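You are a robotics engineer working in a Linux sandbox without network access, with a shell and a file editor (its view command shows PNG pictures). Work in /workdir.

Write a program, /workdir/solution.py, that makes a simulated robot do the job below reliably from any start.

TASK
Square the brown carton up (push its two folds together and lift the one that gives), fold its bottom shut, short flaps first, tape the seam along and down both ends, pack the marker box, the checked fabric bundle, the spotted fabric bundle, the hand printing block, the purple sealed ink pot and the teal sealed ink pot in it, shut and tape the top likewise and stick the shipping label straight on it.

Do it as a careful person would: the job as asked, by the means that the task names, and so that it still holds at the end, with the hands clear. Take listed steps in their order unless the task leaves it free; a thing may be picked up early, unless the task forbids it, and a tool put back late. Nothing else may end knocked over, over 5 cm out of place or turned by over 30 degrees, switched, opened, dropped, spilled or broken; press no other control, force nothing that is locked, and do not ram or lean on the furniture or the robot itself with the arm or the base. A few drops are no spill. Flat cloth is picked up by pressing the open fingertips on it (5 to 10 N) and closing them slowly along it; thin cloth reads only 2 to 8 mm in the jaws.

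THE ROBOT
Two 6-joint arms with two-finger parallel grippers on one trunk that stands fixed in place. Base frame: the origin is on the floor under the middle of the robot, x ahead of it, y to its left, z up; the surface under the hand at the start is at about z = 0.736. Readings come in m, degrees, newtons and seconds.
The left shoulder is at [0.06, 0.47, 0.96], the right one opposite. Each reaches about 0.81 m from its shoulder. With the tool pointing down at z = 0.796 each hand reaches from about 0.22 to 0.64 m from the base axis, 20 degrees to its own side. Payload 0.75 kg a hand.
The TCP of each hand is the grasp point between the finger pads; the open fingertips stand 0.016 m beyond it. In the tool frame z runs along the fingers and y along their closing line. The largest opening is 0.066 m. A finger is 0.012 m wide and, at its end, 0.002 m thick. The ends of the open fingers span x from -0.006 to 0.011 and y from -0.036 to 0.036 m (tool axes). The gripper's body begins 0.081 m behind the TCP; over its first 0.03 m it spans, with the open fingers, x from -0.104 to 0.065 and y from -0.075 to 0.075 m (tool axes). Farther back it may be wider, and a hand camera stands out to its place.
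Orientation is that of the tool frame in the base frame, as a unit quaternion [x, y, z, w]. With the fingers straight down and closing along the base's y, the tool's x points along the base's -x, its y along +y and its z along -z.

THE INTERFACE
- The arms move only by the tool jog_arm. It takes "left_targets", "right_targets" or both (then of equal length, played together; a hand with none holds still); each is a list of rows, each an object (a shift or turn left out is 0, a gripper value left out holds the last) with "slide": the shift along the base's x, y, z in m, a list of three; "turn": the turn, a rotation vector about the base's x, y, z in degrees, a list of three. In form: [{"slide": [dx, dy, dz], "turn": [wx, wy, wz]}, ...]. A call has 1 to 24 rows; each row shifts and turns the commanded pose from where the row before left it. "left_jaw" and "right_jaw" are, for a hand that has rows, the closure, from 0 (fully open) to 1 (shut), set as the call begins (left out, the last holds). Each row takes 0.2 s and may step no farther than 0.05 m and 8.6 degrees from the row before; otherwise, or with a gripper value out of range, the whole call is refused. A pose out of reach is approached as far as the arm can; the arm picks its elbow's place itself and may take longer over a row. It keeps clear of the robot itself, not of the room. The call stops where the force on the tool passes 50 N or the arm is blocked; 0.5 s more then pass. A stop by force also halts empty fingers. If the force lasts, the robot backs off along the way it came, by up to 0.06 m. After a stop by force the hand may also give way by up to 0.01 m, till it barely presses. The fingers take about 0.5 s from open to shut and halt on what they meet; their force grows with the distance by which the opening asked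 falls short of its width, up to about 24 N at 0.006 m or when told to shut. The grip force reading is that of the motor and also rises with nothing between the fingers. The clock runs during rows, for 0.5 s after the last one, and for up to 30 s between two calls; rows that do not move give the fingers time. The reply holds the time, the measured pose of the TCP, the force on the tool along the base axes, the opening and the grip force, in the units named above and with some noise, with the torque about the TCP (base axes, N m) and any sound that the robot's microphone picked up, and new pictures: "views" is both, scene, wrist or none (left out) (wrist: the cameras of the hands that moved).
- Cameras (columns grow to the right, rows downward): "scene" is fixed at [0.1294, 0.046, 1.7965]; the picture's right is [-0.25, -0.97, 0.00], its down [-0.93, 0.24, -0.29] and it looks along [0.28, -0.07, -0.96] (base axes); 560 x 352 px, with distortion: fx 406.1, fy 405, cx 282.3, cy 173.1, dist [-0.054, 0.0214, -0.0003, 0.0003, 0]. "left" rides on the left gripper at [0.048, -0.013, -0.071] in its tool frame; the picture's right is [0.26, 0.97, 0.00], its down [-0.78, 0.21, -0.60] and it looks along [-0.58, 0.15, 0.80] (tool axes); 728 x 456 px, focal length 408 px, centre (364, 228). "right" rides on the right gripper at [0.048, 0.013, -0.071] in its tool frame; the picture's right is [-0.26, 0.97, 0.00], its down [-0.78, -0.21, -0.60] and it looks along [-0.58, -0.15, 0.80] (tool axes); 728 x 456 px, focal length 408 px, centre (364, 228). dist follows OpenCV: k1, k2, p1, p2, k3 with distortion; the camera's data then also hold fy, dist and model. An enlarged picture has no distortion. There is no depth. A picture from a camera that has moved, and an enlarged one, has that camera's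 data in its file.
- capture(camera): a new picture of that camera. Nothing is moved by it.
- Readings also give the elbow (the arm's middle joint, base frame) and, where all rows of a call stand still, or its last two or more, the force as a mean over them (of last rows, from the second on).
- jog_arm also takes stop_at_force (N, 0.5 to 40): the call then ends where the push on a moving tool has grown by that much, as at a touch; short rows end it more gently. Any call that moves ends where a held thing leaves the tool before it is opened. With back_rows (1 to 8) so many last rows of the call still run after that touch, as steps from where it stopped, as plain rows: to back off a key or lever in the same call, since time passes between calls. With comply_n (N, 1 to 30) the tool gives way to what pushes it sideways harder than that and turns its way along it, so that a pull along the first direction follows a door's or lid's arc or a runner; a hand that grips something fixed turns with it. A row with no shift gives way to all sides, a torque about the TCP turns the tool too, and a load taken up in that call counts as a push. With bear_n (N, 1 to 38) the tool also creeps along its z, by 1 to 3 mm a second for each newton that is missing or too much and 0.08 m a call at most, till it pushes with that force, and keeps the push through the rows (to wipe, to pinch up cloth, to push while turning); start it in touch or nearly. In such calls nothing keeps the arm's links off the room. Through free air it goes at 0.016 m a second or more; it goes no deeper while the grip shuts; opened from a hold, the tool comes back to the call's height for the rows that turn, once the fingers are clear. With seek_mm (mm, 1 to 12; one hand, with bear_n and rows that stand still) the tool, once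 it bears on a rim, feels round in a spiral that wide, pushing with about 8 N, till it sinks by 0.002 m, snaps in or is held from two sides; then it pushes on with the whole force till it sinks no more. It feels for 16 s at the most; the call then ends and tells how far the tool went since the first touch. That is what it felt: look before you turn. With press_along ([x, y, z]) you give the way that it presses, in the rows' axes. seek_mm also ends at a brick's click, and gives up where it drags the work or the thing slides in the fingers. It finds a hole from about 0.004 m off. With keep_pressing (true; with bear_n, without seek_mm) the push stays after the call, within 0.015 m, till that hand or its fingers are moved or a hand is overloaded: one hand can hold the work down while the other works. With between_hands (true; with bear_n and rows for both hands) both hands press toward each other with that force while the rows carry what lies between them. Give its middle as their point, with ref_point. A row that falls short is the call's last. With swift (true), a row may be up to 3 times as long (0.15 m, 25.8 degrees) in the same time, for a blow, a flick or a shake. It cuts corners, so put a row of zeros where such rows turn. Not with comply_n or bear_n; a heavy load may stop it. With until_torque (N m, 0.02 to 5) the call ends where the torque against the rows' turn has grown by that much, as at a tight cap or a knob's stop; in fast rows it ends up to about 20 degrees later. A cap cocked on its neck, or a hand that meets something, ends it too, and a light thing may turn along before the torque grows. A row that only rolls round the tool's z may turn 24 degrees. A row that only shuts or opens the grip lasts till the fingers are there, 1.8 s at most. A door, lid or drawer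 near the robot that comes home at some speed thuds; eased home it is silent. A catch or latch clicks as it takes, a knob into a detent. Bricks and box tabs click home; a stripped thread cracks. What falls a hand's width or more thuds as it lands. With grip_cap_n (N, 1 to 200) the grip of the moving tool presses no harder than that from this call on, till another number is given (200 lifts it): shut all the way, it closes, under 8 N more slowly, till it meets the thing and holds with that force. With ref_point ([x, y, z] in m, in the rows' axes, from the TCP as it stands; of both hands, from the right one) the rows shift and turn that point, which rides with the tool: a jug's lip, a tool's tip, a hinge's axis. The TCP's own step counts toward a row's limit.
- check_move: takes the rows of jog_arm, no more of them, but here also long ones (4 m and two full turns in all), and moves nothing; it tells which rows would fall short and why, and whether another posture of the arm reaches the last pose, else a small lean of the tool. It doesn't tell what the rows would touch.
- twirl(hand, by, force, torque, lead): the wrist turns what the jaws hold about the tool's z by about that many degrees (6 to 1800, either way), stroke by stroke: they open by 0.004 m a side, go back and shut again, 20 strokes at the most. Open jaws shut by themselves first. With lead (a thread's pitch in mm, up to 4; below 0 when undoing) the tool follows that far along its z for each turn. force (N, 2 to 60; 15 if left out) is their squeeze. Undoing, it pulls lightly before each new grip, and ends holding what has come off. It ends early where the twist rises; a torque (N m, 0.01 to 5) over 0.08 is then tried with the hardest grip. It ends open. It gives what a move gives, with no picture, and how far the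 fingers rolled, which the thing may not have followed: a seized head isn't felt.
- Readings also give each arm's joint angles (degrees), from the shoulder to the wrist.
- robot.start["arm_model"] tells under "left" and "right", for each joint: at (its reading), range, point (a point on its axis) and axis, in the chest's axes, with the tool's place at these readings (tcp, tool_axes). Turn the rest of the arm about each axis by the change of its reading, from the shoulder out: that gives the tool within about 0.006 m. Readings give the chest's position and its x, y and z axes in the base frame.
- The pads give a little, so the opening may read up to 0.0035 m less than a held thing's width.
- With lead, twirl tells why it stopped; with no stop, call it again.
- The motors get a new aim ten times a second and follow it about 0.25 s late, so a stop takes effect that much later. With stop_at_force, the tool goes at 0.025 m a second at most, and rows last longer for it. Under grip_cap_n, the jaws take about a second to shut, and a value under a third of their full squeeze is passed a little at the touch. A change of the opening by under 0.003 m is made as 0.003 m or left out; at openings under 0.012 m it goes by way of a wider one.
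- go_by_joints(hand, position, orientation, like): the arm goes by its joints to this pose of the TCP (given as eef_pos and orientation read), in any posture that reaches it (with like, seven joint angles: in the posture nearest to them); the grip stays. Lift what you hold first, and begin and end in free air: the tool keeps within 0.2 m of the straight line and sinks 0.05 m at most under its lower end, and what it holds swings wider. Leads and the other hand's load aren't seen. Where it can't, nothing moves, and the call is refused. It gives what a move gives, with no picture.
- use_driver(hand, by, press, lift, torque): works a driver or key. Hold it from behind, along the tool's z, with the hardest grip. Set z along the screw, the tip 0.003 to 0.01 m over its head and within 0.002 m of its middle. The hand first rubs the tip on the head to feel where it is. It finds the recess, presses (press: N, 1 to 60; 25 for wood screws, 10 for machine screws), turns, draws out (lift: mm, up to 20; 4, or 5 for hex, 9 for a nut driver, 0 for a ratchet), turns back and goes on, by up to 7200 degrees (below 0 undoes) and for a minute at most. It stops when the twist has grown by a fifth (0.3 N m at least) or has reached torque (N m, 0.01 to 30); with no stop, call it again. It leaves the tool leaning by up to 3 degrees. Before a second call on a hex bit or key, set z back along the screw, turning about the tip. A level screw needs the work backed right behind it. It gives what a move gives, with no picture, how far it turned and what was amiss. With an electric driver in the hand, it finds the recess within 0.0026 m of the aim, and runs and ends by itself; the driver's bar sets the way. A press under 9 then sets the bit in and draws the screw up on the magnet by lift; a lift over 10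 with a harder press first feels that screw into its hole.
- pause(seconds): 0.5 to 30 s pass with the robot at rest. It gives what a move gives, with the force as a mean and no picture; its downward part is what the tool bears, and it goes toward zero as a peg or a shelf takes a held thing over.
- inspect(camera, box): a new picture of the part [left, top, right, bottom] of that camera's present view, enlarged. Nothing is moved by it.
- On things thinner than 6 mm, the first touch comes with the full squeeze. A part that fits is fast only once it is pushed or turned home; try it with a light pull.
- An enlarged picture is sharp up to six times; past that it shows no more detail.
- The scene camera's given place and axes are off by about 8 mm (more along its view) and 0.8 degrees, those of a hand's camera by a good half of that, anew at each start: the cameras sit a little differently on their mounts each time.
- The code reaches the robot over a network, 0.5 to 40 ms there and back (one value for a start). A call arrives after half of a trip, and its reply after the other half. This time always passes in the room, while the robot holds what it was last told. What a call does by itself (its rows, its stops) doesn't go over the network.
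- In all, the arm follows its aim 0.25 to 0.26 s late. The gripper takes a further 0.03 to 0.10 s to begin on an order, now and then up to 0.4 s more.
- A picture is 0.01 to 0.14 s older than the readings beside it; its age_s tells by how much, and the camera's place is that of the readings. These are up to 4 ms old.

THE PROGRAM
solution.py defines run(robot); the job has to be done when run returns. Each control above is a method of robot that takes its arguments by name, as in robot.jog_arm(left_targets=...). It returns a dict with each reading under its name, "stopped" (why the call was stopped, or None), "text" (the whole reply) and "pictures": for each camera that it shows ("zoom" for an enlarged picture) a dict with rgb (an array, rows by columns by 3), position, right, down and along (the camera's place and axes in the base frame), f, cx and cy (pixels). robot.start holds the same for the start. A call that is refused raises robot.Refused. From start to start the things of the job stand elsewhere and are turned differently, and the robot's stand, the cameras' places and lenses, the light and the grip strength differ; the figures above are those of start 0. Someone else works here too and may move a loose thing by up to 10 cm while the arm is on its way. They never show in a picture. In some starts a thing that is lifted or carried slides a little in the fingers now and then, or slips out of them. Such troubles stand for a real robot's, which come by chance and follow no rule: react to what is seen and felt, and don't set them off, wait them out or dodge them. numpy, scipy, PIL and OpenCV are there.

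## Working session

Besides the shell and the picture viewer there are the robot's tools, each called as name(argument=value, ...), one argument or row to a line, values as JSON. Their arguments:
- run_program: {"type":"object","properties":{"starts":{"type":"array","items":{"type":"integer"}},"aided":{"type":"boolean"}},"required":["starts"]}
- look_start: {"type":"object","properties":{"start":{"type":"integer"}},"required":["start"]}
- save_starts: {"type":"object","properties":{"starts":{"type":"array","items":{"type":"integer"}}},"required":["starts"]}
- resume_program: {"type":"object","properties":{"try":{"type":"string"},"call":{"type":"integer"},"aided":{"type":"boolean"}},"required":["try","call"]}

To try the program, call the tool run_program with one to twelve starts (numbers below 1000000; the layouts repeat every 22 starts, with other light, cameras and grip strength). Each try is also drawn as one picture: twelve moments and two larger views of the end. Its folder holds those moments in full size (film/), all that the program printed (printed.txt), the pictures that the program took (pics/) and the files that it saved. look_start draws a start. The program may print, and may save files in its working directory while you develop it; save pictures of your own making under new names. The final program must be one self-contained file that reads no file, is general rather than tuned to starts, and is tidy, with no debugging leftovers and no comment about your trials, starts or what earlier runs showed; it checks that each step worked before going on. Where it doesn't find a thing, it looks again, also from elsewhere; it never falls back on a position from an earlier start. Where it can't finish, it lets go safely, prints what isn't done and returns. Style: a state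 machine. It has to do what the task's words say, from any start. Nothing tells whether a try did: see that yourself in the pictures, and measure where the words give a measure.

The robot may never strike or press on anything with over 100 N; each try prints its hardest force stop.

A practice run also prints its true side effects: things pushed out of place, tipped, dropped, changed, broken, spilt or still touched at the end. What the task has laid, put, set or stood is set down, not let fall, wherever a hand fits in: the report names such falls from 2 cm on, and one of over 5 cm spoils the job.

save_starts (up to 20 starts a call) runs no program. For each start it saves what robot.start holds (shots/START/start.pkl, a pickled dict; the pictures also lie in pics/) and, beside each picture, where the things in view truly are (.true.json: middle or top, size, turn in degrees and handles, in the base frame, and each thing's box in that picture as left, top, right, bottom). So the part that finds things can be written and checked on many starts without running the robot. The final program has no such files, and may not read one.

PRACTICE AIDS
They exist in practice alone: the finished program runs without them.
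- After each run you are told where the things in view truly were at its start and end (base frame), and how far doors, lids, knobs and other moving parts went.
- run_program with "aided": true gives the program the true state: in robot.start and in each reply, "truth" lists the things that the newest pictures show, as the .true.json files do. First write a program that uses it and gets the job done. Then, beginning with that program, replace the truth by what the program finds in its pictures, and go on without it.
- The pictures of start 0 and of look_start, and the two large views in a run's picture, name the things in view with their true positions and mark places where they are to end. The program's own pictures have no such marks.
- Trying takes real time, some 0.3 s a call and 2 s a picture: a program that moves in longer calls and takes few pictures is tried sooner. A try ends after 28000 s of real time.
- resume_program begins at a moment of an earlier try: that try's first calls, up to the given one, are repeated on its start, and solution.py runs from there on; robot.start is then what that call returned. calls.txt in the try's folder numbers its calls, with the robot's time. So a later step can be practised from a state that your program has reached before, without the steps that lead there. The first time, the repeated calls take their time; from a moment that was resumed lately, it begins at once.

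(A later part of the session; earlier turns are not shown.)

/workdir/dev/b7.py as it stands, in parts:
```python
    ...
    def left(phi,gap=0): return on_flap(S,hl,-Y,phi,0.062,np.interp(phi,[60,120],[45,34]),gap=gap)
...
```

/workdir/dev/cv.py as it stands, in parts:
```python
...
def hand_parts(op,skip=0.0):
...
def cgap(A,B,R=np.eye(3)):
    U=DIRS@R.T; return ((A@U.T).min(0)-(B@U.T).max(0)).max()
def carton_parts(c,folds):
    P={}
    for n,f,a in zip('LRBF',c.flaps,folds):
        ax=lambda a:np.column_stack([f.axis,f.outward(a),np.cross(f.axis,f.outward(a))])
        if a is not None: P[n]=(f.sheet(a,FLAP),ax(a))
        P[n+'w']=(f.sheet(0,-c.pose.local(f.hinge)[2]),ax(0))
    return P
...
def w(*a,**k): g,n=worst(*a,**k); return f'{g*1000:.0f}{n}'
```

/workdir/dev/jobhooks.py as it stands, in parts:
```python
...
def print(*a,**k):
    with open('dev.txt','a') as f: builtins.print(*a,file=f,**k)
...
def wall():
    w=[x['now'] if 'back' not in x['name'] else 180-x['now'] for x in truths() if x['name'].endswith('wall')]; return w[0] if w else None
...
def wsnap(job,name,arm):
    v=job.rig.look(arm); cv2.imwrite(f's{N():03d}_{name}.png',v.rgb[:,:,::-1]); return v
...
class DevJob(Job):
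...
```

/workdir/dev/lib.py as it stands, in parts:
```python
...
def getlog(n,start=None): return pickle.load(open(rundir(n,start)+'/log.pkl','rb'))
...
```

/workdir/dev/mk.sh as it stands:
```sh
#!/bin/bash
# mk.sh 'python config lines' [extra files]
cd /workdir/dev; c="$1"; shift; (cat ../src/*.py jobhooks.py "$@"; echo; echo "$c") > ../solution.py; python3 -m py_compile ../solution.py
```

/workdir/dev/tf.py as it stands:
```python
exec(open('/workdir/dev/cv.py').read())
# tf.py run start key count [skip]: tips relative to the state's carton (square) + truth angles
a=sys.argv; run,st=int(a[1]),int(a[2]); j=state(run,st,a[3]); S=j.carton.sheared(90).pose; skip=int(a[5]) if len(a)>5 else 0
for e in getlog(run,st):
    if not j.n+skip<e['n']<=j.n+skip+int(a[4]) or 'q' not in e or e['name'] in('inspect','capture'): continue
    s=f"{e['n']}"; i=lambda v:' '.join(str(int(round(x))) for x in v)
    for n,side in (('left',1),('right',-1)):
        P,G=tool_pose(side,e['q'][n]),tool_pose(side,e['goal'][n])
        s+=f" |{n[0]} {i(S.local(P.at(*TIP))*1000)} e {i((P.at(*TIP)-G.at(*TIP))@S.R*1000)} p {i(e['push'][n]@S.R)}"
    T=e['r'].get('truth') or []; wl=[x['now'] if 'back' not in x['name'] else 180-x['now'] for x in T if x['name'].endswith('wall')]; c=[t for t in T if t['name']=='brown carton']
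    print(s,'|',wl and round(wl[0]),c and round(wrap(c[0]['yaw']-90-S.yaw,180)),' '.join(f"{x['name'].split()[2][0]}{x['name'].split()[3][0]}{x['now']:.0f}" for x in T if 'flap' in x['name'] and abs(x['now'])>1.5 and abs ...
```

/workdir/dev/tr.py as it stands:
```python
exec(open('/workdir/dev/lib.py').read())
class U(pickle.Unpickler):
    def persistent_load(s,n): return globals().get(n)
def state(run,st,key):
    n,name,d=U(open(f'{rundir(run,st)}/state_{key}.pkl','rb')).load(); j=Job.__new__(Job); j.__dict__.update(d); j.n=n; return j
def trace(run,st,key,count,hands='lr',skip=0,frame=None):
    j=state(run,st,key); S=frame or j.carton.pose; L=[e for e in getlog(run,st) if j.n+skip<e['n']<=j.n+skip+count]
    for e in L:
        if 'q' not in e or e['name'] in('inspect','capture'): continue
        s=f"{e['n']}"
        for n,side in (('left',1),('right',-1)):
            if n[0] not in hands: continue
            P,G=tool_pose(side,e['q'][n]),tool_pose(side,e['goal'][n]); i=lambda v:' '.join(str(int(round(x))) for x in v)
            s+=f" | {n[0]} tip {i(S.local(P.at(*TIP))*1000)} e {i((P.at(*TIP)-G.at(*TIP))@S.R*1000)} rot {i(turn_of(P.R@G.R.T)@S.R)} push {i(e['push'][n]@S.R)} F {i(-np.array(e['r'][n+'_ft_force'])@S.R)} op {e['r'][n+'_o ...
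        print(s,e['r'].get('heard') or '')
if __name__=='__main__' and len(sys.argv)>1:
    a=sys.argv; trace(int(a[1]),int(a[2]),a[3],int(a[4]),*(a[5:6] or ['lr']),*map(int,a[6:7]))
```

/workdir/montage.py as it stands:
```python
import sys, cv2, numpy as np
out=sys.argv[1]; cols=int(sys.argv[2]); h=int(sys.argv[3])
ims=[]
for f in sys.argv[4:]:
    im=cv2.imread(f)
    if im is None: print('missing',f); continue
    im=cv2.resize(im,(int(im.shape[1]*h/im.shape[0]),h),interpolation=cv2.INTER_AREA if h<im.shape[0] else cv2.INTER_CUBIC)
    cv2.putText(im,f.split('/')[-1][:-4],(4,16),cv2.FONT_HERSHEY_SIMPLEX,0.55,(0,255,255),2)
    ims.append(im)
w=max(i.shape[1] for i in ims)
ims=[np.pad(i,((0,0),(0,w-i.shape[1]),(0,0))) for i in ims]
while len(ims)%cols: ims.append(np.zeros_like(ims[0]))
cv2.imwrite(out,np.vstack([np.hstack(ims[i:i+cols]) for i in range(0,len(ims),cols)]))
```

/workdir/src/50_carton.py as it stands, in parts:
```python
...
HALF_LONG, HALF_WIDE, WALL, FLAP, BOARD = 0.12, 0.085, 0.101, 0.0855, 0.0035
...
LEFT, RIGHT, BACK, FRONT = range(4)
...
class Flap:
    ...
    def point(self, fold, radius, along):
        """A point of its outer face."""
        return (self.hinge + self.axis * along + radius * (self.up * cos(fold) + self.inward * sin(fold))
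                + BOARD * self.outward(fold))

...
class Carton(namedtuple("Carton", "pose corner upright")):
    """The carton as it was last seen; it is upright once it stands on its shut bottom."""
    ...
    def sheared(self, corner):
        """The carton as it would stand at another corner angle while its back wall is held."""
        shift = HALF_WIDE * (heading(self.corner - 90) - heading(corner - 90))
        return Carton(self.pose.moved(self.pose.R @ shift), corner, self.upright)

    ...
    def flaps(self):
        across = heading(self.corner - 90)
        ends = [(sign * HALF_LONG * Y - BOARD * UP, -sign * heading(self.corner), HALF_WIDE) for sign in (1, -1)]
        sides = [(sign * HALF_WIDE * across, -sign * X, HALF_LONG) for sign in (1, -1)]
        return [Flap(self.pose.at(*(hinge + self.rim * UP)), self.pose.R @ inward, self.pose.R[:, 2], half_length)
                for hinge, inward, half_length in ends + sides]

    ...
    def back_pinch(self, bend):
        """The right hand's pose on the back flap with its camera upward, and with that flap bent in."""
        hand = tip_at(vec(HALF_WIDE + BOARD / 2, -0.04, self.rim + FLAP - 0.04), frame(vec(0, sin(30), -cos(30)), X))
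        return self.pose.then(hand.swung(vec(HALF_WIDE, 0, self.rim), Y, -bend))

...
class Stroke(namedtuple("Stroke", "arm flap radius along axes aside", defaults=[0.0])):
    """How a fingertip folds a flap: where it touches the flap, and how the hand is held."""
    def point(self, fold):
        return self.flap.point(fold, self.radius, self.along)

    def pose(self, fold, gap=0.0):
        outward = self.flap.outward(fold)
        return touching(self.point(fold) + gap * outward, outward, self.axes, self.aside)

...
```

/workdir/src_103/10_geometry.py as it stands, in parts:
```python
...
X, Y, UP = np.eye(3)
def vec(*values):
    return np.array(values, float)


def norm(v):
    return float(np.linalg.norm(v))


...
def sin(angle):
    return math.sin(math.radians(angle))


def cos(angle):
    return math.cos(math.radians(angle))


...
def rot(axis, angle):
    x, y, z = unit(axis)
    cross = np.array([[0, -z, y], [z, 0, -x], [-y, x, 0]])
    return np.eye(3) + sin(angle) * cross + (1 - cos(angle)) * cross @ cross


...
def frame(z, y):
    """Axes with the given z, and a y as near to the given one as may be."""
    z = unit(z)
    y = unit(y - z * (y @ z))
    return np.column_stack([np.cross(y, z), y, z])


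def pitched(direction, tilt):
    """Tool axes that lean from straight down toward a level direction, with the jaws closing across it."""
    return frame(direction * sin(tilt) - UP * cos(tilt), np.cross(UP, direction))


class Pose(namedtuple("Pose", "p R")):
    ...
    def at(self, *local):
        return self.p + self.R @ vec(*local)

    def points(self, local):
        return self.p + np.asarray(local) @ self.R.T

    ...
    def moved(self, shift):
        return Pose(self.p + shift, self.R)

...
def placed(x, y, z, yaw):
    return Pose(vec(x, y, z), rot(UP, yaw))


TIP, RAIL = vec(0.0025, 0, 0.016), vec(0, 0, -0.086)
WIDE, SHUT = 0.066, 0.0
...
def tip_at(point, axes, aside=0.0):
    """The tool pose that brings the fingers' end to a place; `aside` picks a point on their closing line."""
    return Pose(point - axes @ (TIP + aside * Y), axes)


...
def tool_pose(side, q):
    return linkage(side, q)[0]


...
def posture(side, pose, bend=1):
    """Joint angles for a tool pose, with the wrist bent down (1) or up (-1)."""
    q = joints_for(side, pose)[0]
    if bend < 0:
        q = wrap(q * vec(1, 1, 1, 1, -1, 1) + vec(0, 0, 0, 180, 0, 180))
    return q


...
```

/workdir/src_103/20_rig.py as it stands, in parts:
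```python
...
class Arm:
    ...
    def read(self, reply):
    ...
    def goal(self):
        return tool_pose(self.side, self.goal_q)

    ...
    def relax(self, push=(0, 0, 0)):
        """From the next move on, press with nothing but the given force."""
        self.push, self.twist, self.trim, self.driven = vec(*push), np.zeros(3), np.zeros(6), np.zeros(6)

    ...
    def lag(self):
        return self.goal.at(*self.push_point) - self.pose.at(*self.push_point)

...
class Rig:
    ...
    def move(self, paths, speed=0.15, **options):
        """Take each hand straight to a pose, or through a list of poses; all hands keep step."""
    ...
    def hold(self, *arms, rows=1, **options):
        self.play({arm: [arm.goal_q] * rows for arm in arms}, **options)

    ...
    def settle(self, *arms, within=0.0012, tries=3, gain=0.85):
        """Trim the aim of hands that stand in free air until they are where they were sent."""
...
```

```bash
cd /workdir && cat > tmp/a.py <<'E'
exec(open('/workdir/dev/cv.py').read())
for x in (0.385,0.42):
  for along,pitch,ys in ((0.012,55,-0.045),(0.03,55,-0.045),(0.03,55,-0.01),(0.03,45,0.0),(0.045,45,0.0),(0.012,62,-0.02)):
    sq=Carton(placed(x,ys,0.736,-4),90,False); s=f'{x} {along} {pitch} {ys}:'
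    def fp(c): return tip_at(c.flaps[FRONT].point(0,FLAP-0.023,along),c.pose.R@frame(vec(0,-sin(pitch),-cos(pitch)),-X))
    c=sq.sheared(34); s+=' start '+w(fp(c),0.03,carton_parts(c,(0,0,0,None)),0.0)+' '+w(fp(c),0.003,carton_parts(c,(0,0,0,None)),0.0)
    for a in (120,134,142,150):
        c=sq.sheared(a); L,R=fp(c),sq.back_pinch(0)
        g=min((cgap(L.points(A),R.points(B)),k+l) for k,A in hand_parts(0.003).items() for l,B in hand_parts(0.003).items())
        s+=f" |{a} q2 {posture(1,L,-1)[2]:.0f}/{posture(-1,R)[2]:.0f} {g[0]*1000:.0f}{g[1]} {w(L,0.003,carton_parts(c,(0,0,0,None)))} {w(R,0.003,carton_parts(c,(0,0,None,0)))}"
    print(s)
E
python3 tmp/a.py; grep -n "== .*1 " runs/106_start4/dev.txt | tail -9; python3 dev/tf.py 106 4 carry_over1 34 5
```

```text
0.385 0.012 55 -0.045: start -9f-L -3f-L |120 q2 78/73 61railcam 7blockL 21f-R |134 q2 62/73 27f-rail -0blockL 21f-R |142 q2 51/73 6railf- -5blockL 21blockR |150 q2 37/73 -11railf- -9blockL 14blockR
0.385 0.03 55 -0.045: start -12f-L -9f-L |120 q2 82/73 69railcam 6f-L 21f-R |134 q2 68/73 34f-rail 6f-L 21f-R |142 q2 58/73 14f-rail 6f-L 21blockR |150 q2 46/73 4railf- -0blockL 14blockR
0.385 0.03 55 -0.01: start -12f-L -9f-L |120 q2 91/66 69railcam 6f-L 21f-R |134 q2 78/66 34f-rail 6f-L 21f-R |142 q2 70/66 14f-rail 6f-L 21blockR |150 q2 61/66 4railf- -0blockL 14blockR
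0.385 0.03 45 0.0: start -4f-L 1f-L |120 q2 85/63 60railcam 20f-L 21f-R |134 q2 71/63 27railcam 19blockL 21f-R |142 q2 62/63 6f-rail 12blockL 21blockR |150 q2 52/63 -11railcam 5blockL 14blockR
0.385 0.045 45 0.0: start -8f-L -3f-L |120 q2 88/63 67railcam 10f-L 21f-R |134 q2 75/63 31railcam 10f-L 21f-R |142 q2 67/63 10railcam 10f-L 21blockR |150 q2 57/63 -5railcam 10f-L 14blockR
0.385 0.012 62 -0.02: start -17f-L -11f-L |120 q2 89/68 65f-rail -2wristL 21f-R |134 q2 76/68 29railf- -3blockL 21f-R |142 q2 68/68 7railf- -7blockL 21blockR |150 q2 58/68 -10railf- -11blockL 14blockR
0.42 0.012 55 -0.045: start -9f-L -3f-L |120 q2 71/62 61railcam 7blockL 21f-R |134 q2 53/62 27f-rail -0blockL 21f-R |142 q2 39/62 6railf- -5blockL 21blockR |150 q2 12/62 -11railf- -9blockL 14blockR
0.42 0.03 55 -0.045: start -12f-L -9f-L |120 q2 75/62 69railcam 6f-L 21f-R |134 q2 60/62 34f-rail 6f-L 21f-R |142 q2 48/62 14f-rail 6f-L 21blockR |150 q2 30/62 4railf- -0blockL 14blockR
0.42 0.03 55 -0.01: start -12f-L -9f-L |120 q2 84/53 69railcam 6f-L 21f-R |134 q2 71/53 34f-rail 6f-L 21f-R |142 q2 61/53 14f-rail 6f-L 21blockR |150 q2 50/53 4railf- -0blockL 14blockR
0.42 0.03 45 0.0: start -4f-L 1f-L |120 q2 78/50 60railcam 20f-L 21f-R |134 q2 63/50 27railcam 19blockL 21f-R |142 q2 53/50 6f-rail 12blockL 21blockR |150 q2 38/50 -11railcam 5blockL 14blockR
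0.42 0.045 45 0.0: start -8f-L -3f-L |120 q2 81/50 67railcam 10f-L 21f-R |134 q2 68/50 31railcam 10f-L 21f-R |142 q2 58/50 10railcam 10f-L 21blockR |150 q2 46/50 -5railcam 10f-L 14blockR
0.42 0.012 62 -0.02: start -17f-L -11f-L |120 q2 83/56 65f-rail -2wristL 21f-R |134 q2 69/56 29railf- -3blockL 21f-R |142 q2 59/56 7railf- -7blockL 21blockR |150 q2 47/56 -10railf- -11blockL 14blockR
62:== 394 stow_good1 t=568 k=0.70
86:== 509 stow_good5 t=731 k=0.70
92:== 533 fold_left1 t=765 k=0.70
94:== 554 fold_right1 t=794 k=0.80
95:== 565 carry_over1 t=816 k=0.73
98:== 575 fold_front1 t=833 k=0.73
99:== 583 fold_back1 t=842 k=0.91
103:== 600 take_gun1 t=870 k=0.69
105:== 613 tape_near_end1 t=888 k=0.69
571 |l 20 69 110 e -2 -1 1 p 0 0 0 |r -8 -129 157 e 0 -1 1 p 0 0 0 | 89 49 lt88 ft42 rt85
572 |l 19 69 108 e -2 -1 -1 p 0 0 -6 |r -7 -129 157 e 0 -1 0 p 0 0 0 | 89 49 lt88 ft43 rt85
573 |l 19 69 108 e -2 -1 -1 p 0 0 -6 |r -7 -129 157 e 0 -1 0 p 0 0 0 | 89 49 lt88 ft43 rt85
574 |l 19 69 108 e -2 -1 -1 p 0 0 -6 |r -35 -157 211 e -1 2 0 p 0 0 0 | 89 49 lt88 ft43 rt85
576 |l 19 69 108 e -2 -1 -1 p 0 0 -6 |r -39 -156 149 e -3 0 1 p 0 0 0 | 89 49 lt88 ft43
577 |l 19 69 108 e -2 -1 -1 p -3 -3 0 |r -25 -146 149 e 0 -2 1 p 3 3 -1 | 89 51 bt8 lt88 ft44 rt85
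578 |l 20 70 108 e -1 0 -1 p -3 -3 0 |r -13 -139 146 e 3 -5 2 p 3 3 -3 | 89 53 bt16 lt88 ft44 rt86
579 |l 25 74 108 e 4 4 -1 p -3 -3 0 |r -2 -134 138 e 6 -9 1 p 3 3 -4 | 89 56 bt17 lt88 ft44 rt86
580 |l 28 79 108 e 7 9 -1 p -2 -3 0 |r 6 -129 125 e 8 -12 -2 p 2 3 -6 | 89 59 bt16 lt88 ft44 rt86
581 |l 33 84 108 e 12 14 -1 p -1 -2 0 |r 16 -122 123 e 13 -10 9 p 1 2 -8 | 89 61 bt20 lt88 ft44 rt86
582 |l 38 89 108 e 17 19 -1 p 0 0 0 |r 9 -122 87 e 3 -13 -13 p 0 0 -9 | 89 62 bt9 lt88 ft44
583 |l 37 87 108 e 16 17 -1 p 0 0 0 |r 4 -123 83 e -1 -14 -17 p 0 0 -15 | 89 62 bt9 lt88 ft43
584 |l 39 88 110 e 17 17 1 p 0 0 0 |r 3 -123 83 e -2 -14 -17 p 0 0 -15 | 89 62 bt8 lt86 ft23
585 |l 27 75 115 e 4 4 5 p 0 0 0 |r 1 -120 82 e -4 -11 -18 p 0 0 -15 | 89 61 lt87 bt8 ft23
586 |l -42 113 179 e 0 1 0 p 0 0 0 |r -1 -119 82 e -6 -10 -18 p 0 0 -15 | 89 63 bt8 lt86 rt81 ft22
588 |l -119 15 253 e -1 0 0 p 0 0 0 |r -1 -119 82 e -6 -10 -18 p 0 0 -15 | 89 63 bt8 rt81 lt86
589 |l -176 41 194 e 1 -1 2 p 0 0 0 |r -1 -119 82 e -6 -10 -18 p 0 0 -15 | 89 63 bt8 rt81 lt86
590 |l -104 140 234 e 0 -1 2 p 0 0 0 |r -1 -119 82 e -6 -10 -18 p 0 0 -15 | 89 63 bt8 rt81 lt86
591 |l 38 68 174 e 1 0 2 p 0 0 0 |r -1 -119 82 e -6 -10 -18 p 0 0 -15 | 89 63 bt8 ft22 lt86 rt81
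592 |l 20 35 153 e 1 2 -3 p -2 -4 -4 |r 0 -120 82 e -5 -11 -18 p 0 0 -15 | 89 64 bt8 ft42 lt88 rt85
593 |l 15 24 140 e 1 3 -4 p -1 -3 -6 |r 0 -120 82 e -5 -11 -18 p 0 0 -15 | 89 64 lt89 bt8 ft58 rt87
594 |l 12 18 124 e 2 3 -4 p -1 -1 -6 |r 0 -120 82 e -5 -11 -18 p 0 0 -15 | 89 64 lt89 bt8 ft74
595 |l 11 14 109 e 3 4 -2 p 0 0 -4 |r 0 -120 82 e -5 -11 -18 p 0 0 -15 | 89 64 bt8 ft88
596 |l 11 17 106 e 3 6 -5 p 0 0 -15 |r 2 -117 86 e -3 -8 -14 p 0 0 0 | 89 65 bt8
597 |l 11 17 106 e 2 6 -5 p 0 0 -15 |r 35 -159 180 e -1 0 0 p 0 0 0 | 89 65 bt8
598 |l 11 17 106 e 2 6 -5 p 0 0 -15 |r -166 -509 351 e -2 1 -2 p 0 0 0 | 89 65 bt8
603 |l 11 17 106 e 2 6 -5 p 0 0 -15 |r 145 -264 290 e -1 1 -2 p 0 0 0 | 89 65 bt8
604 |l 11 17 106 e 2 6 -5 p 0 0 -15 |r 187 -329 331 e -2 2 -3 p 0 0 0 | 89 65 bt8
```

```bash
cd /workdir && cat > tmp/b.py <<'E'
exec(open('/workdir/dev/cv.py').read())
a=sys.argv
for run,st in [tuple(map(int,x.split('_'))) for x in a[1:]]:
    j=state(run,st,'square_up'); print('--',run,st,j.crease_site)
    for e in getlog(run,st):
        if not j.n<e['n']<=j.n+13 or 'q' not in e or e['name'] in('inspect','capture'): continue
        s=f"{e['n']}"; i=lambda v:' '.join(str(int(round(x))) for x in v); pts=[]
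        for n,side in (('left',1),('right',-1)):
            P,G=tool_pose(side,e['q'][n]),tool_pose(side,e['goal'][n]); pp=TIP+side*WIDE/2*Y; pts.append(P.at(*pp))
            s+=f" |{n[0]} {i((P.at(*pp)-j.crease_site*vec(1,1,0)-getattr(j,n).table*UP)*1000)} e {i((P.at(*pp)-G.at(*pp))*1000)} p {i(e['push'][n][1:])} F {i(e['r'][n+'_ft_force'])}"
        print(s,round(norm(pts[0]-pts[1])*1000,1))
E
python3 tmp/b.py 106_11 106_0; grep -l "folds do not give" runs/*/dev.txt
```

```text
-- 106 11 [ 0.475  -0.125   0.0035]
75 |l -1 245 3 e -1 0 1 p 0 0 F 0 0 -7 |r 0 -174 6 e 0 1 0 p 0 0 F 12 4 -6 418.7
76 |l 2 243 5 e 2 -2 3 p 0 0 F 6 -4 -6 |r -1 -174 6 e -1 1 -1 p 0 0 F 12 4 -6 417.7
77 |l 0 246 1 e 0 1 -1 p 0 0 F 14 -13 -7 |r -1 -174 6 e -1 1 -1 p 0 0 F 13 4 -6 420.8
78 |l -1 243 1 e -1 3 -1 p 0 0 F -10 9 4 |r -1 -169 7 e -1 0 0 p 0 0 F -11 -3 3 412.4
79 |l -1 242 1 e -1 2 -1 p -6 0 F -12 15 4 |r -2 -169 7 e -2 1 0 p 6 0 F -12 -9 4 410.4
80 |l -1 241 2 e -1 1 0 p -13 0 F -14 24 3 |r -2 -169 7 e -2 1 1 p 13 0 F -11 -18 2 410.0
81 |l 0 241 2 e 0 1 0 p -19 0 F -12 29 3 |r -1 -169 7 e -1 1 1 p 19 0 F -6 -22 4 409.4
82 |l 1 241 2 e 1 1 -2 p -19 0 F 17 5 -5 |r -1 -168 13 e -1 1 -1 p 19 0 F 13 -15 -8 409.3
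83 |l 1 241 2 e 1 1 -4 p -19 0 F 19 5 -8 |r -1 -168 18 e -1 1 -2 p 19 0 F 14 -14 -8 409.7
84 |l 0 242 2 e 0 2 -9 p -19 0 F 22 3 -12 |r -1 -167 25 e -1 2 -1 p 19 0 F 12 -15 -7 409.5
85 |l -2 244 2 e -2 5 -17 p -16 0 F 29 -6 -18 |r -1 -165 31 e -1 3 -1 p 16 0 F 13 -11 -6 409.8
86 |l -5 245 2 e -5 6 -29 p -13 0 F 40 -16 -26 |r -1 -163 37 e -1 3 0 p 13 0 F 11 -7 -7 409.7
87 |l -6 246 1 e -6 9 -40 p -10 0 F -5 3 -1 |r -2 -163 37 e -2 2 -4 p 10 0 F -5 -1 0 411.1
-- 106 0 [ 0.475  -0.06    0.0035]
77 |l 0 245 2 e 0 0 0 p 0 0 F -11 6 3 |r -1 -175 7 e -1 0 0 p 0 0 F -11 -5 3 419.5
78 |l 0 242 1 e 0 2 -1 p 0 0 F -11 7 3 |r 1 -170 6 e 1 0 0 p 0 0 F -11 -6 3 412.5
79 |l 0 241 2 e 0 1 0 p -6 0 F -6 10 4 |r 1 -170 7 e 1 0 0 p 6 0 F -7 -10 2 410.4
80 |l 0 240 2 e 0 0 0 p -13 0 F -10 19 4 |r 2 -169 7 e 2 1 1 p 13 0 F -11 -18 1 409.4
81 |l 0 240 2 e 0 0 0 p -19 0 F -8 24 2 |r 2 -169 7 e 2 1 1 p 19 0 F -10 -24 2 409.0
82 |l 1 240 2 e 1 0 -1 p -19 0 F 17 9 -8 |r 3 -169 15 e 3 1 0 p 19 0 F 14 -12 -8 409.1
83 |l 0 240 2 e 0 0 -4 p -19 0 F 17 10 -9 |r 3 -168 21 e 3 1 2 p 19 0 F 15 -11 -6 408.8
84 |l -1 240 7 e -1 0 -4 p -19 0 F 16 9 -9 |r 4 -168 28 e 4 1 2 p 19 0 F 15 -11 -6 408.2
85 |l 1 239 16 e 1 0 -3 p -16 0 F 15 8 -8 |r 2 -167 34 e 2 1 2 p 16 0 F 14 -8 -4 406.5
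86 |l 0 238 30 e 0 0 -1 p -13 0 F 14 4 -7 |r 3 -166 39 e 3 0 2 p 13 0 F 14 -6 -4 405.0
87 |l 0 237 40 e 0 0 -2 p -10 0 F 13 2 -6 |r 3 -166 42 e 3 0 1 p 10 0 F 13 -4 -5 402.5
88 |l 1 231 68 e 1 -1 0 p -10 -1 F 14 2 -5 |r 2 -157 70 e 2 0 1 p 10 -2 F 14 -4 -2 387.9
89 |l 1 217 106 e 1 -1 0 p -9 -3 F 11 4 -2 |r 2 -137 106 e 2 -1 0 p 8 -5 F 11 -4 -1 353.4
runs/104_start11/dev.txt
```

```bash
cd /workdir && ls runs/106_start11/film | tail -4; python3 dev/tr.py 106 11 line_up 30 l | cut -c1-150 | tail -24; python3 - <<'E'
import cv2
im=cv2.imread('/workdir/runs/106_start11/film.png'); print(im.shape); h=im.shape[0]; cv2.imwrite('/workdir/tmp/m.png',im[int(h*0.58):])
E
```

```text
08_83s.png
09_91s.png
10_101s.png
11_105s.png
63 | l tip 100 181 124 e 0 0 -1 rot 0 0 0 push 0 0 0 F 4 8 17 op 66.0 
65 | l tip 11 181 124 e 1 0 0 rot -1 -1 0 push 0 0 0 F -4 1 2 op 66.0 
66 | l tip 9 181 125 e 0 0 1 rot 0 0 0 push 0 0 0 F -2 -6 -13 op 66.0 
67 | l tip -1 180 123 e 4 -1 -1 rot 0 0 0 push 0 0 0 F -9 -4 -8 op 66.0 
68 | l tip 2 180 123 e 1 -1 -2 rot 0 0 0 push 0 0 0 F 8 3 8 op 66.0 
69 | l tip 0 175 124 e -1 2 0 rot 0 0 0 push 0 0 0 F -4 -6 -11 op 66.0 
70 | l tip 1 173 124 e 0 0 0 rot 0 0 0 push 0 -4 0 F -2 -7 -5 op 66.0 
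71 | l tip 0 168 101 e 0 9 22 rot -6 0 0 push 0 -4 -1 F -3 -11 -15 op 66.0 
72 | l tip 1 162 79 e 0 3 -1 rot 0 0 0 push 0 -4 -1 F -2 -9 -10 op 66.0 
73 | l tip 0 163 82 e 0 -1 2 rot 0 0 0 push 0 0 0 F 6 10 18 op 66.0 
74 | l tip -1 161 91 e -1 -1 1 rot 0 0 0 push 0 0 0 F 7 8 17 op 66.0 
75 | l tip 1 161 91 e 1 -1 1 rot 0 0 0 push 0 0 0 F 7 0 -1 op 66.0 
76 | l tip 4 161 88 e 3 -1 -2 rot 0 0 0 push 0 0 0 F 6 2 7 op 66.0 
77 | l tip 0 163 91 e -1 1 1 rot 0 0 0 push 0 0 0 F 7 9 17 op 66.0 
78 | l tip -1 160 90 e -1 3 1 rot 0 0 0 push 0 0 0 F -4 -7 -12 op 66.0 
79 | l tip 0 159 90 e -1 2 1 rot 0 0 0 push 0 -6 -1 F -4 -12 -16 op 66.0 
80 | l tip 0 158 90 e 0 1 1 rot 0 0 0 push 0 -13 -3 F -3 -20 -19 op 66.0 
81 | l tip 0 158 90 e 0 1 0 rot 0 0 0 push 0 -19 -4 F -3 -25 -19 op 66.0 
82 | l tip 1 159 88 e -2 1 -1 rot 0 0 0 push 0 -19 -4 F 5 -9 15 op 66.0 
83 | l tip 3 159 89 e -4 1 -1 rot 0 0 0 push 0 -19 -4 F 8 -9 17 op 66.0 
84 | l tip 3 160 90 e -9 2 0 rot 0 0 -1 push 0 -19 -4 F 12 -8 21 op 66.0 
85 | l tip 5 162 92 e -18 4 3 rot 0 1 -1 push 0 -16 -4 F 18 0 30 op 66.0 
86 | l tip 5 162 95 e -30 5 6 rot 0 2 -1 push 0 -13 -3 F 26 7 43 op 66.0 
87 | l tip 4 163 96 e -42 7 7 rot 0 3 -3 push 0 -10 -2 F 1 -2 -5 op 66.0 
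(1000, 1280, 3)
```

View /workdir/tmp/m.png

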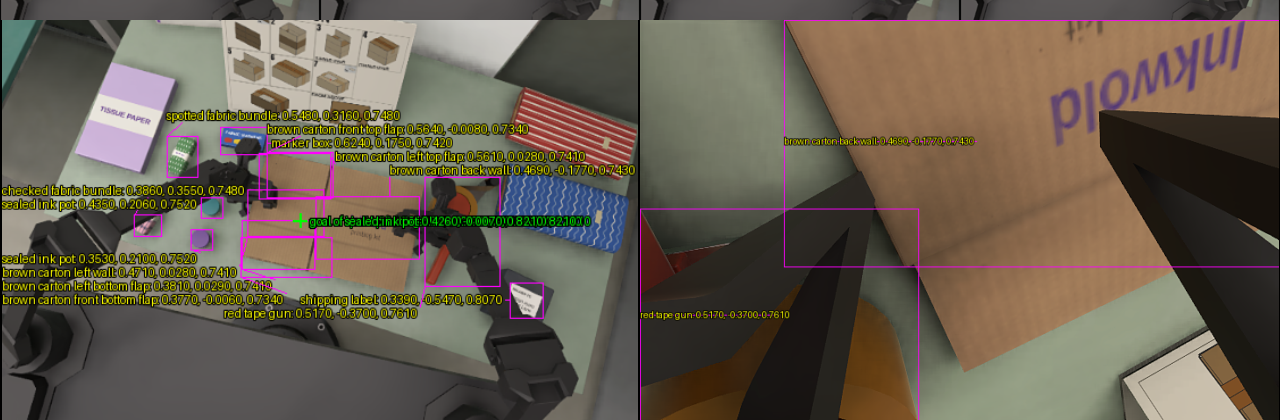

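```bash
cd /workdir && python3 montage.py tmp/m.png 2 420 runs/106_start11/film/10_101s.png runs/106_start11/s088_square_up.png; cat > tmp/c.py <<'E'
exec(open('/workdir/dev/cv.py').read())
for run in (106,104):
  j=state(run,11,'square_up')
  for e in getlog(run,11):
    if j.n-5<e['n']<=j.n+14 and 'q' in e and e['name']=='jog_arm': print(e['n'],e['q']['left'].round(1),(e['q']['left']-e['goal']['left']).round(1),e['r']['left_ft_torque'])
E
python3 tmp/c.py
```

```text
70 [38.1 46.7 77.7 16.4 50.8 15.2] [-0.  -0.   0.1 -0.  -0.   0.2] [0.29, 0.16, -0.15]
71 [37.8 49.9 71.4 15.4 52.3 22.8] [-0.3 -3.6  7.4  1.9 -2.3 -8.2] [-0.15, -0.21, 0.08]
72 [37.8 53.2 64.4 13.6 54.4 31. ] [-0.3 -0.2  0.4  0.1 -0.2  0. ] [0.15, 0.33, -0.02]
73 [37.8 52.7 65.7 13.8 53.7 30. ] [ 0.1 -0.2  0.5  0.1 -0.3 -0.3] [0.2, 0.11, -0.07]
74 [38.4 51.3 68.7 14.  51.9 30.2] [ 0.1 -0.   0.3  0.1 -0.4 -0.4] [0.24, 0.16, -0.14]
75 [38.4 51.2 68.5 13.9 52.5 30.9] [ 0.1 -0.1  0.   0.1  0.2  0.3] [-0.19, -0.21, 0.11]
76 [38.3 51.2 67.9 14.  52.6 30.8] [-0.1 -0.1 -0.5  0.1  0.3  0.2] [0.09, 0.21, -0.04]
77 [38.2 51.2 68.7 14.  52.3 30.7] [-0.1 -0.   0.2  0.1 -0.   0.1] [0.24, 0.2, -0.13]
78 [38.5 51.5 68.1 13.7 52.3 31.3] [-0.2 -0.3  0.9  0.  -0.6  0.1] [0.01, 0.12, 0.0]
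79 [38.6 51.7 67.8 13.7 52.5 31.4] [-0.1 -0.2  0.6  0.1 -0.3  0.2] [0.25, -0.11, -0.1]
80 [38.7 51.6 67.8 13.6 52.5 31.5] [-0.  -0.3  0.6 -0.1 -0.4  0.3] [0.11, -0.11, 0.04]
81 [38.7 51.7 67.6 13.8 52.6 31.1] [-0.1 -0.2  0.4  0.1 -0.3 -0.1] [0.53, -0.29, -0.17]
82 [37.8 50.8 69.8 17.  50.2 28.1] [-0.1  0.3 -0.1 -0.2 -0.2  0.2] [1.09, 0.22, -0.37]
83 [37.2 50.2 71.2 19.2 48.9 25.9] [-0.1  0.4 -0.  -0.2 -0.4  0. ] [1.0, 0.1, -0.42]
84 [36.6 49.5 72.8 21.7 47.7 23.3] [-0.   1.  -0.2 -0.5 -0.4  0.1] [1.01, -0.02, -0.38]
85 [35.8 48.8 74.5 24.8 47.  20.2] [-0.1  1.9 -0.1 -0.3 -0.4 -0.4] [0.79, -0.01, -0.37]
86 [35.4 48.6 75.2 26.8 47.3 18.8] [-0.2  3.2 -0.3  0.1 -0.5 -0.7] [0.52, -0.29, -0.25]
87 [35.3 48.6 75.3 26.6 47.4 18.9] [ 0.2  4.6 -1.1 -2.1 -0.4  1.1] [-0.08, 0.05, 0.06]
72 [37.3 48.4 74.5 16.2 52.6 14.7] [-0.4  0.2 -0.3  0.   0.4 -0.3] [-0.16, -0.27, 0.06]
73 [37.6 48.4 74.4 16.  52.6 15.5] [-0.   0.2 -0.4 -0.2  0.4  0.5] [0.3, 0.07, -0.13]
74 [38.2 50.6 69.9 14.  51.4 30.3] [-0.4  0.  -0.1  0.  -0.1 -0.4] [0.02, -0.32, -0.01]
75 [38.3 49.9 71.6 14.1 50.3 29.9] [ 0.1 -0.1  0.4 -0.  -0.7 -0.1] [0.19, 0.12, -0.1]
76 [39.6 47.3 76.8 14.4 48.  30.7] [ 0.   0.1 -0.1 -0.2  0.2  0.2] [0.21, 0.16, -0.12]
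77 [39.6 47.3 76.8 14.4 48.  30.7] [ 0.   0.1 -0.  -0.2  0.2  0.1] [0.26, 0.15, -0.11]
78 [40.  47.6 76.  14.1 48.5 31.5] [-0.1 -0.2  0.3 -0.2  0.1  0.3] [-0.17, -0.15, 0.1]
79 [39.9 47.7 75.7 14.2 48.4 31.5] [-0.1 -0.  -0.  -0.2  0.1  0.3] [0.24, 0.21, -0.07]
80 [39.9 47.7 75.7 14.3 48.1 31.4] [-0.1 -0.1  0.  -0.1 -0.2  0.2] [0.91, 0.27, -0.26]
81 [40.  47.7 75.7 14.2 48.1 31.5] [-0.1 -0.1 -0.  -0.1 -0.2  0.2] [0.74, -0.35, -0.24]
82 [39.2 46.7 78.  17.8 45.8 27.7] [ 0.   0.1 -0.1 -0.4 -0.3  0.2] [0.98, 0.01, -0.42]
83 [38.5 46.1 79.3 20.2 44.8 25.3] [-0.1  0.4 -0.1 -0.3 -0.2  0.1] [0.96, 0.09, -0.42]
84 [37.9 45.2 81.2 23.  43.4 22.6] [ 0.   0.6  0.2 -0.5 -0.5  0.3] [0.95, 0.02, -0.42]
85 [37.  43.6 82.4 26.4 43.2 19.1] [-0.2  0.5 -0.1 -0.1 -0.2 -0.3] [0.85, 0.06, -0.43]
86 [36.6 42.  82.9 27.2 43.9 18.7] [-0.2  0.6 -0.3 -1.   0.1  0.5] [0.58, -0.38, -0.17]
87 [35.9 40.4 84.1 30.1 44.2 16.1] [-0.4  0.3  0.  -0.2  0.2 -0.4] [0.67, 0.03, -0.33]
88 [40.  47.6 76.  14.8 48.  31. ] [-0.1 -0.2  0.3  0.4 -0.3 -0.2] [-0.09, -0.12, 0.08]
```

View /workdir/tmp/m.png

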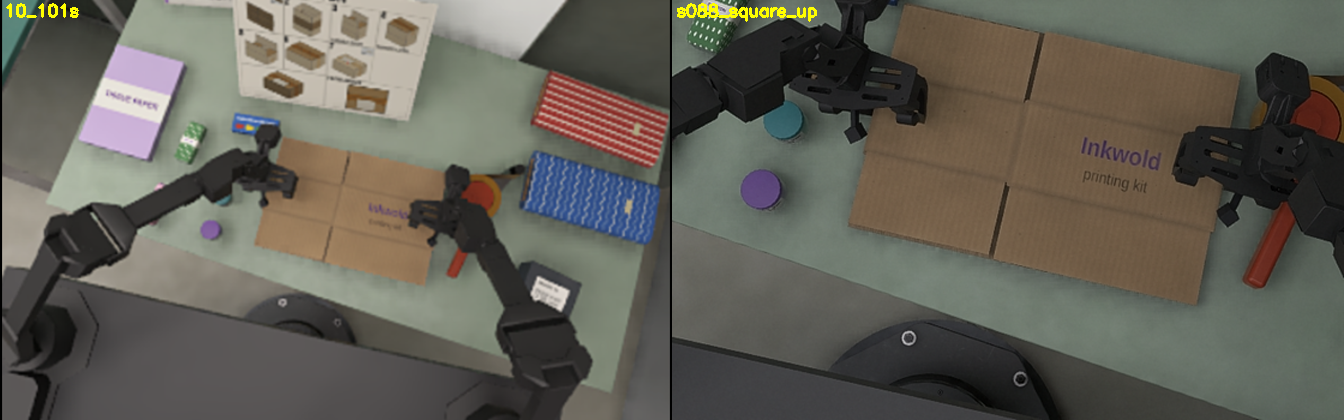

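```bash
cd /workdir && python3 tmp/b.py 104_11 | tail -9; cat > tmp/c.py <<'E'
exec(open('/workdir/dev/cv.py').read())
for e in getlog(106,11):
    if e['n'] in (70,71,72,86,87): print(e['n'],len(e['kw']['left_targets']),e['r']['clock'],[l[:260] for l in e['r']['text'].split('\n') if not l.startswith(('left_','right_','chest','clock','truth'))][:3])
E
python3 tmp/c.py; ls runs/106_start11/film
```

```text
80 |l 2 240 3 e 2 0 1 p -13 0 F 5 10 6 |r -1 -170 6 e -1 0 0 p 13 0 F -6 -17 0 410.1
81 |l 1 240 3 e 1 0 1 p -19 0 F -4 22 3 |r -1 -170 6 e -1 0 -1 p 19 0 F -10 -24 1 410.0
82 |l 1 240 3 e 1 0 -1 p -19 0 F 18 5 -6 |r -2 -169 13 e -2 0 -2 p 19 0 F 8 -16 -8 409.3
83 |l 1 241 3 e 1 1 -3 p -19 0 F 18 6 -9 |r -1 -168 19 e -1 1 0 p 19 0 F 9 -15 -8 409.3
84 |l 0 242 4 e 0 2 -6 p -19 0 F 18 6 -10 |r -1 -167 25 e -1 2 -1 p 19 0 F 12 -15 -5 409.4
85 |l 1 242 15 e 1 2 -4 p -16 0 F 17 4 -9 |r -1 -167 32 e -1 0 -1 p 16 0 F 11 -13 -8 409.5
86 |l 2 242 27 e 2 3 -4 p -13 0 F 15 3 -9 |r 0 -168 35 e 0 -1 -2 p 13 0 F 12 -10 -9 409.6
87 |l 1 241 38 e 1 4 -3 p -10 0 F 16 0 -7 |r 1 -169 41 e 1 -3 -1 p 10 0 F 12 -9 -8 410.2
88 |l 0 240 2 e 0 0 0 p -5 0 F -11 15 4 |r -1 -171 8 e -1 -1 1 p 5 0 F -9 -9 3 410.5
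70 1 87.6 ["left joints allow a turn about the tool's z of: [190.0, -160.0]", "right joints allow a turn about the tool's z of: [140.0, -200.0]"]
71 13 90.8 ["left joints allow a turn about the tool's z of: [200.0, -150.0]", "right joints allow a turn about the tool's z of: [150.0, -190.0]"]
72 12 93.7 ["left joints allow a turn about the tool's z of: [200.0, -140.0]", "right joints allow a turn about the tool's z of: [160.0, -180.0]"]
86 2 104.4 ["left joints allow a turn about the tool's z of: [190.0, -150.0]", "right joints allow a turn about the tool's z of: [170.0, -170.0]"]
87 1 105.0 ["left joints allow a turn about the tool's z of: [190.0, -150.0]", "right joints allow a turn about the tool's z of: [170.0, -170.0]", 'stops so far: 1, the hardest at 50 N']
00_0s.png
01_7s.png
02_21s.png
03_28s.png
04_41s.png
05_48s.png
06_63s.png
07_70s.png
08_83s.png
09_91s.png
10_101s.png
11_105s.png
```

```bash
cd /workdir && cat > dev/x1.py <<'E'
def xp(self):
    rig,arms,L,R=self.rig,self.rig.arms,self.left,self.right
    def squeeze(corners, force, seat=0): return self.squeeze([(self.crease_site, 0, corner) for corner in corners], force, seat)
    def sh(t): print(t,(L.q-L.goal_q).round(1),(L.lag()*1000).round(),rig.reply['left_ft_force'],wall())
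    rig.settle(*arms)
    [squeeze([2], force) for force in (0, 6, 13, 19)]
    for corner, force in ((5, 19), (7, 19), (10, 19), (14, 16)): squeeze([corner], force); sh(corner)
    wsnap(self,'a',L)
    rig.hold(L,rows=8); sh('wait')
    R.relax(); rig.move({R:R.goal.moved(-0.02*Y)},speed=0.03); sh('R away')
    wsnap(self,'b',L)
    L.relax(); rig.hold(L); sh('relax')
    rig.move({L:L.goal.moved(0.01*Y)},speed=0.03); sh('aside')
DevJob.xp=xp
E
dev/mk.sh "RESUME=('106_start11','square_up','xp')" x1.py
```

```text
(no output)
```

resume_program(
  try="106_start11",
  call=74,
  aided=true,
)

```text
start 11: the program ran to its end; ended at 109 s after 18 calls; force stops 0; side effects: none; picture: runs/107_start11/film.png
truly, at the start (base frame, m): brown carton middle [0.414, 0.019, 0.733], turned -104.0 degrees; marker box middle [0.624, 0.175, 0.742], turned -88.0 degrees; brown carton inside top [0.371, 0.029, 0.82], turned -104.0 degrees; checked fabric bundle middle [0.386, 0.355, 0.748], turned -107.0 degrees; spotted fabric bundle middle [0.548, 0.316, 0.748], turned -99.0 degrees; hand printing block middle [0.506, 0.201, 0.753], turned -91.0 degrees; sealed ink pot middle [0.353, 0.21, 0.752], turned -74.0 degrees; sealed ink pot middle [0.435, 0.206, 0.752], turned -84.0 degrees; shipping label middle [0.339, -0.547, 0.807], turned -104.0 degrees; brown carton back bottom flap middle [0.282, -0.123, 0.743], turned to 0.0 degrees (shut 90.0, open 0.0); brown carton back wall middle [0.373, -0.146, 0.743], turned to 178.0 degrees (shut 90.0, open 0.0); brown carton front bottom flap middle [0.323, 0.041, 0.733], turned to 0.0 degrees (shut 90.0, open 0.0); brown carton back top flap middle [0.464, -0.169, 0.743], turned to 0.0 degrees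 (shut 90.0, open 0.0); brown carton left bottom flap middle [0.336, 0.075, 0.74], turned to 0.0 degrees (shut 90.0, open 0.0); brown carton left wall middle [0.423, 0.053, 0.74], turned to 2.0 degrees (shut 90.0, open 0.0); brown carton front top flap middle [0.505, -0.004, 0.733], turned to 0.0 degrees (shut 90.0, open 0.0)
truly, at the end (base frame, m): marker box middle [0.624, 0.175, 0.742], turned -88.0 degrees; brown carton inside top [0.422, -0.033, 0.82], turned -89.0 degrees; checked fabric bundle middle [0.386, 0.355, 0.748], turned -107.0 degrees; spotted fabric bundle middle [0.548, 0.316, 0.748], turned -99.0 degrees; sealed ink pot middle [0.353, 0.21, 0.752], turned -74.0 degrees; sealed ink pot middle [0.435, 0.206, 0.752], turned -84.0 degrees; shipping label middle [0.339, -0.547, 0.807], turned -104.0 degrees; brown carton left wall middle [0.466, 0.003, 0.74], turned to 2.0 degrees (shut 90.0, open 0.0); brown carton back wall middle [0.47, -0.202, 0.743], turned to 178.0 degrees (shut 90.0, open 0.0); red tape gun middle [0.517, -0.375, 0.761], turned -17.0 degrees; brown carton left top flap middle [0.556, 0.004, 0.74], turned to 0.1 degrees (shut 90.0, open 0.0); brown carton back top flap middle [0.564, -0.2, 0.743], turned to 0.1 degrees (shut 90.0, open 0.0); brown carton back bottom flap middle [0.376, -0.203, 0.743], turned to 0.2 degrees (shut 90.0, open 0.0); brown carton left bottom flap middle [0.377, 0.002, 0.741], turned to -0.8 degrees (shut 90.0, open 0.0); brown carton front top flap middle [0.561, -0.031, 0.734], turned to 0.2 degrees (shut 90.0, open 0.0); brown carton front bottom flap middle [0.373, -0.034, 0.734], turned to 0.5 degrees (shut 90.0, open 0.0)
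truly, parts that move: brown carton back bottom flap turns from 90 (shut) to 0 (open) degrees: 0 at the start, 0 to 0.2 on the way, 0.2 at the end; brown carton back wall turns from 90 (shut) to 0 (open) degrees: 178 at the start, 178 to 178 on the way, 178 at the end; brown carton front bottom flap turns from 90 (shut) to 0 (open) degrees: 0 at the start, 0 to 0.5 on the way, 0.5 at the end; brown carton back top flap turns from 90 (shut) to 0 (open) degrees: 0 at the start, 0 to 0.1 on the way, 0.1 at the end; brown carton left bottom flap turns from 90 (shut) to 0 (open) degrees: 0 at the start, -0.8 to 0 on the way, -0.8 at the end; brown carton left wall turns from 90 (shut) to 0 (open) degrees: 2 at the start, 2 to 2 on the way, 2 at the end; brown carton front top flap turns from 90 (shut) to 0 (open) degrees: 0 at the start, 0 to 0.2 on the way, 0.2 at the end; brown carton left top flap turns from 90 (shut) to 0 (open) degrees: 0 at the start, 0 to 0.1 on the way, 0.1 at the end
```

```bash
cd /workdir && cat dev/last.sh; cat runs/107*/dev.txt
```

```text
#!/bin/bash
cd /workdir; n=$(ls runs | sort | tail -1 | cut -d_ -f1); for d in runs/${n}_*; do echo "--- $d"; grep -v '^ *$' $d/dev.txt | sed 's/  */ /g' | tail -${1:-1000}; done
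== 74 xp t=95 k=1.10
5 [-0.1  0.3 -0.2 -0.1 -0.4 -0.2] [-2. -0.  2.] [19.6, 4.5, -6.6] 2.0
7 [-0.   0.6 -0.4 -0.5 -0.3 -0. ] [-2. -1.  4.] [19.8, 3.4, -9.7] 2.0
10 [-0.2  1.3 -0.7  0.  -0.  -0.7] [-1. -2.  9.] [23.2, 2.4, -12.6] 2.0
14 [-0.   2.1 -0.6 -0.5 -0.5 -0.1] [ 1. -3. 17.] [30.4, -5.4, -17.8] 2.0
wait [-0.1  2.  -0.4 -0.3 -0.6 -0.2] [ 1. -3. 17.] [31.4, -5.8, -17.3] 2.0
R away [ 3.   0.1 -0.5  1.3 -0.6  0.4] [17. 27. -3.] [12.2, -3.4, -6.7] 2.0
relax [-0.2  0.1 -0.1  0.3 -0.3 -0.2] [-3. -0. -0.] [4.5, -2.9, -2.5] 2.0
aside [ 0.1 -0.   0.  -0.1  0.1  0.1] [1. 0. 0.] [14.7, -10.0, -6.5] 2.0
       
end 92
```

```bash
cd /workdir && cat > tmp/a.py <<'E'
exec(open('/workdir/dev/cv.py').read())
for run,st,key in ((106,4,'fold_front'),(106,4,'fold_front1')):
  j=state(run,st,key); c=j.carton; L=j.left.goal
  for along in (-0.04,0,0.02,0.04,0.06):
    s=f'{key} {along}:'
    st_=Stroke(j.right,c.flaps[FRONT],0.055,along,c.pose.R@rot(Y,-20)@pitched(Y,30),-WIDE/2)
    for f in (0,30,60,90):
        R=st_.pose(f)
        g=min((cgap(L.points(A),R.points(B)),k+l) for k,A in hand_parts(0.003).items() for l,B in hand_parts(WIDE).items())
        s+=f" |{f} q {posture(-1,R)[[2,4]].round()} {g[0]*1000:.0f}{g[1]}"
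    print(s)
E
python3 tmp/a.py;  python3 dev/tf.py 106 4 fold_front 9; python3 dev/tf.py 105 6 fold_front1 9; cat dev/ed.py
```

```text
fold_front -0.04: |0 q [103.  67.] 135blockf- |30 q [97. 67.] 130blockf- |60 q [93. 65.] 129blockblock |90 q [93. 63.] 115blockblock
fold_front 0: |0 q [106.  63.] 99blockf- |30 q [100.  63.] 91blockf- |60 q [96. 62.] 92blockf- |90 q [96. 59.] 81blockblock
fold_front 0.02: |0 q [107.  61.] 82blockf- |30 q [101.  61.] 71blockf- |60 q [97. 60.] 72blockf- |90 q [97. 57.] 65blockblock
fold_front 0.04: |0 q [108.  59.] 66blockf- |30 q [102.  59.] 52blockf- |60 q [98. 58.] 53blockf- |90 q [97. 55.] 54blockblock
fold_front 0.06: |0 q [108.  57.] 50blockf- |30 q [102.  57.] 34blockf- |60 q [98. 56.] 34blockf- |90 q [98. 53.] 42blockf-
fold_front1 -0.04: |0 q [108.  56.] 135blockf- |30 q [102.  57.] 130blockf- |60 q [97. 56.] 129blockblock |90 q [95. 54.] 115blockblock
fold_front1 0: |0 q [111.  52.] 100blockf- |30 q [105.  53.] 91blockf- |60 q [100.  52.] 92blockf- |90 q [98. 50.] 81blockblock
fold_front1 0.02: |0 q [112.  50.] 83blockf- |30 q [106.  51.] 71blockf- |60 q [101.  50.] 72blockf- |90 q [99. 48.] 65blockblock
fold_front1 0.04: |0 q [113.  48.] 67blockf- |30 q [107.  49.] 52blockf- |60 q [102.  48.] 53blockf- |90 q [100.  46.] 55blockblock
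fold_front1 0.06: |0 q [114.  46.] 51blockf- |30 q [107.  47.] 35blockf- |60 q [102.  47.] 33blockf- |90 q [101.  45.] 41blockf-
167 |l 83 65 192 e 2 0 2 p 0 0 -6 |r -126 -39 229 e -2 1 -1 p 0 0 0 | 88 0 lb89 bb44 rb89
168 |l 83 65 192 e 2 -1 1 p -5 0 0 |r -109 -41 228 e -2 -1 -2 p 5 0 -1 | 88 0 fb11 lb89 bb44 rb89
169 |l 85 65 192 e 4 0 1 p -6 0 0 |r -96 -43 224 e -2 -3 -2 p 6 0 -4 | 88 1 fb22 lb89 bb44 rb89
170 |l 84 65 192 e 4 -1 2 p -6 0 0 |r -83 -43 215 e -1 -3 -4 p 6 0 -6 | 88 1 fb44 lb89 bb44 rb89
171 |l 84 65 192 e 3 -1 2 p -5 0 0 |r -73 -43 203 e -1 -3 -6 p 5 0 -8 | 88 1 fb64 lb89 bb44 rb89
172 |l 84 65 192 e 4 -1 1 p -2 0 0 |r -68 -44 188 e -3 -4 -8 p 2 0 -8 | 88 1 fb84 bb43 rb89
173 |l 87 65 191 e 6 0 1 p 0 0 0 |r -62 -45 181 e -1 -5 -1 p 0 0 -6 | 88 2 bb42
174 |l 86 66 191 e 5 0 1 p 0 0 0 |r -63 -45 180 e -2 -5 -2 p 0 0 -15 | 88 2 bb41
175 |l 87 65 192 e 5 0 0 p 0 0 0 |r -63 -46 179 e -2 -6 -2 p 0 0 -15 | 88 2 bb22
614 |l 84 70 107 e -1 2 -1 p 0 0 -6 |r -125 -43 148 e -2 -3 -1 p 0 0 0 | 89 0 lt88 ft44
615 |l 84 70 108 e -1 2 -1 p -5 0 0 |r -109 -44 147 e -1 -4 -1 p 5 0 -1 | 89 0 bt12 lt88 ft44 rt85
616 |l 88 70 108 e 3 1 -1 p -6 0 0 |r -95 -48 144 e -1 -8 0 p 6 0 -3 | 89 2 bt19 lt88 ft44 rt86
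617 |l 88 69 108 e 3 1 -1 p -6 0 0 |r -80 -47 136 e 2 -7 -1 p 6 0 -6 | 89 2 bt38 lt88 ft44 rt87
618 |l 87 69 108 e 3 1 -1 p -4 0 0 |r -70 -47 126 e 2 -7 0 p 4 0 -7 | 89 2 bt53 lt88 ft44 rt88
619 |l 85 69 108 e 0 0 -1 p -2 0 0 |r -65 -46 112 e 0 -6 -2 p 2 0 -8 | 89 1 bt72 lt88 ft44 rt89
620 |l 85 70 108 e 0 2 -1 p 0 0 0 |r -62 -45 100 e -1 -5 0 p 0 0 -7 | 89 2 bt85 ft44
621 |l 84 70 108 e -1 2 -1 p 0 0 0 |r -64 -45 96 e -3 -5 -4 p 0 0 -15 | 89 1 ft44
def sub(p,a,b,count=1):
    p='/workdir/'+p if '/' in p else [f for f in __import__('glob').glob('/workdir/src/*.py') if p in f][0]
    s=open(p).read(); assert a in s,('missing',a[:70]); assert count!=1 or s.count(a)==1,('many',a[:70]); open(p,'w').write(s.replace(a,b))
def span(p,a,b,new):
    p='/workdir/'+p if '/' in p else [f for f in __import__('glob').glob('/workdir/src/*.py') if p in f][0]
    s=open(p).read(); i=s.index(a); j=s.index(b,i) if b else len(s); open(p,'w').write(s[:i]+new+s[j:])
```

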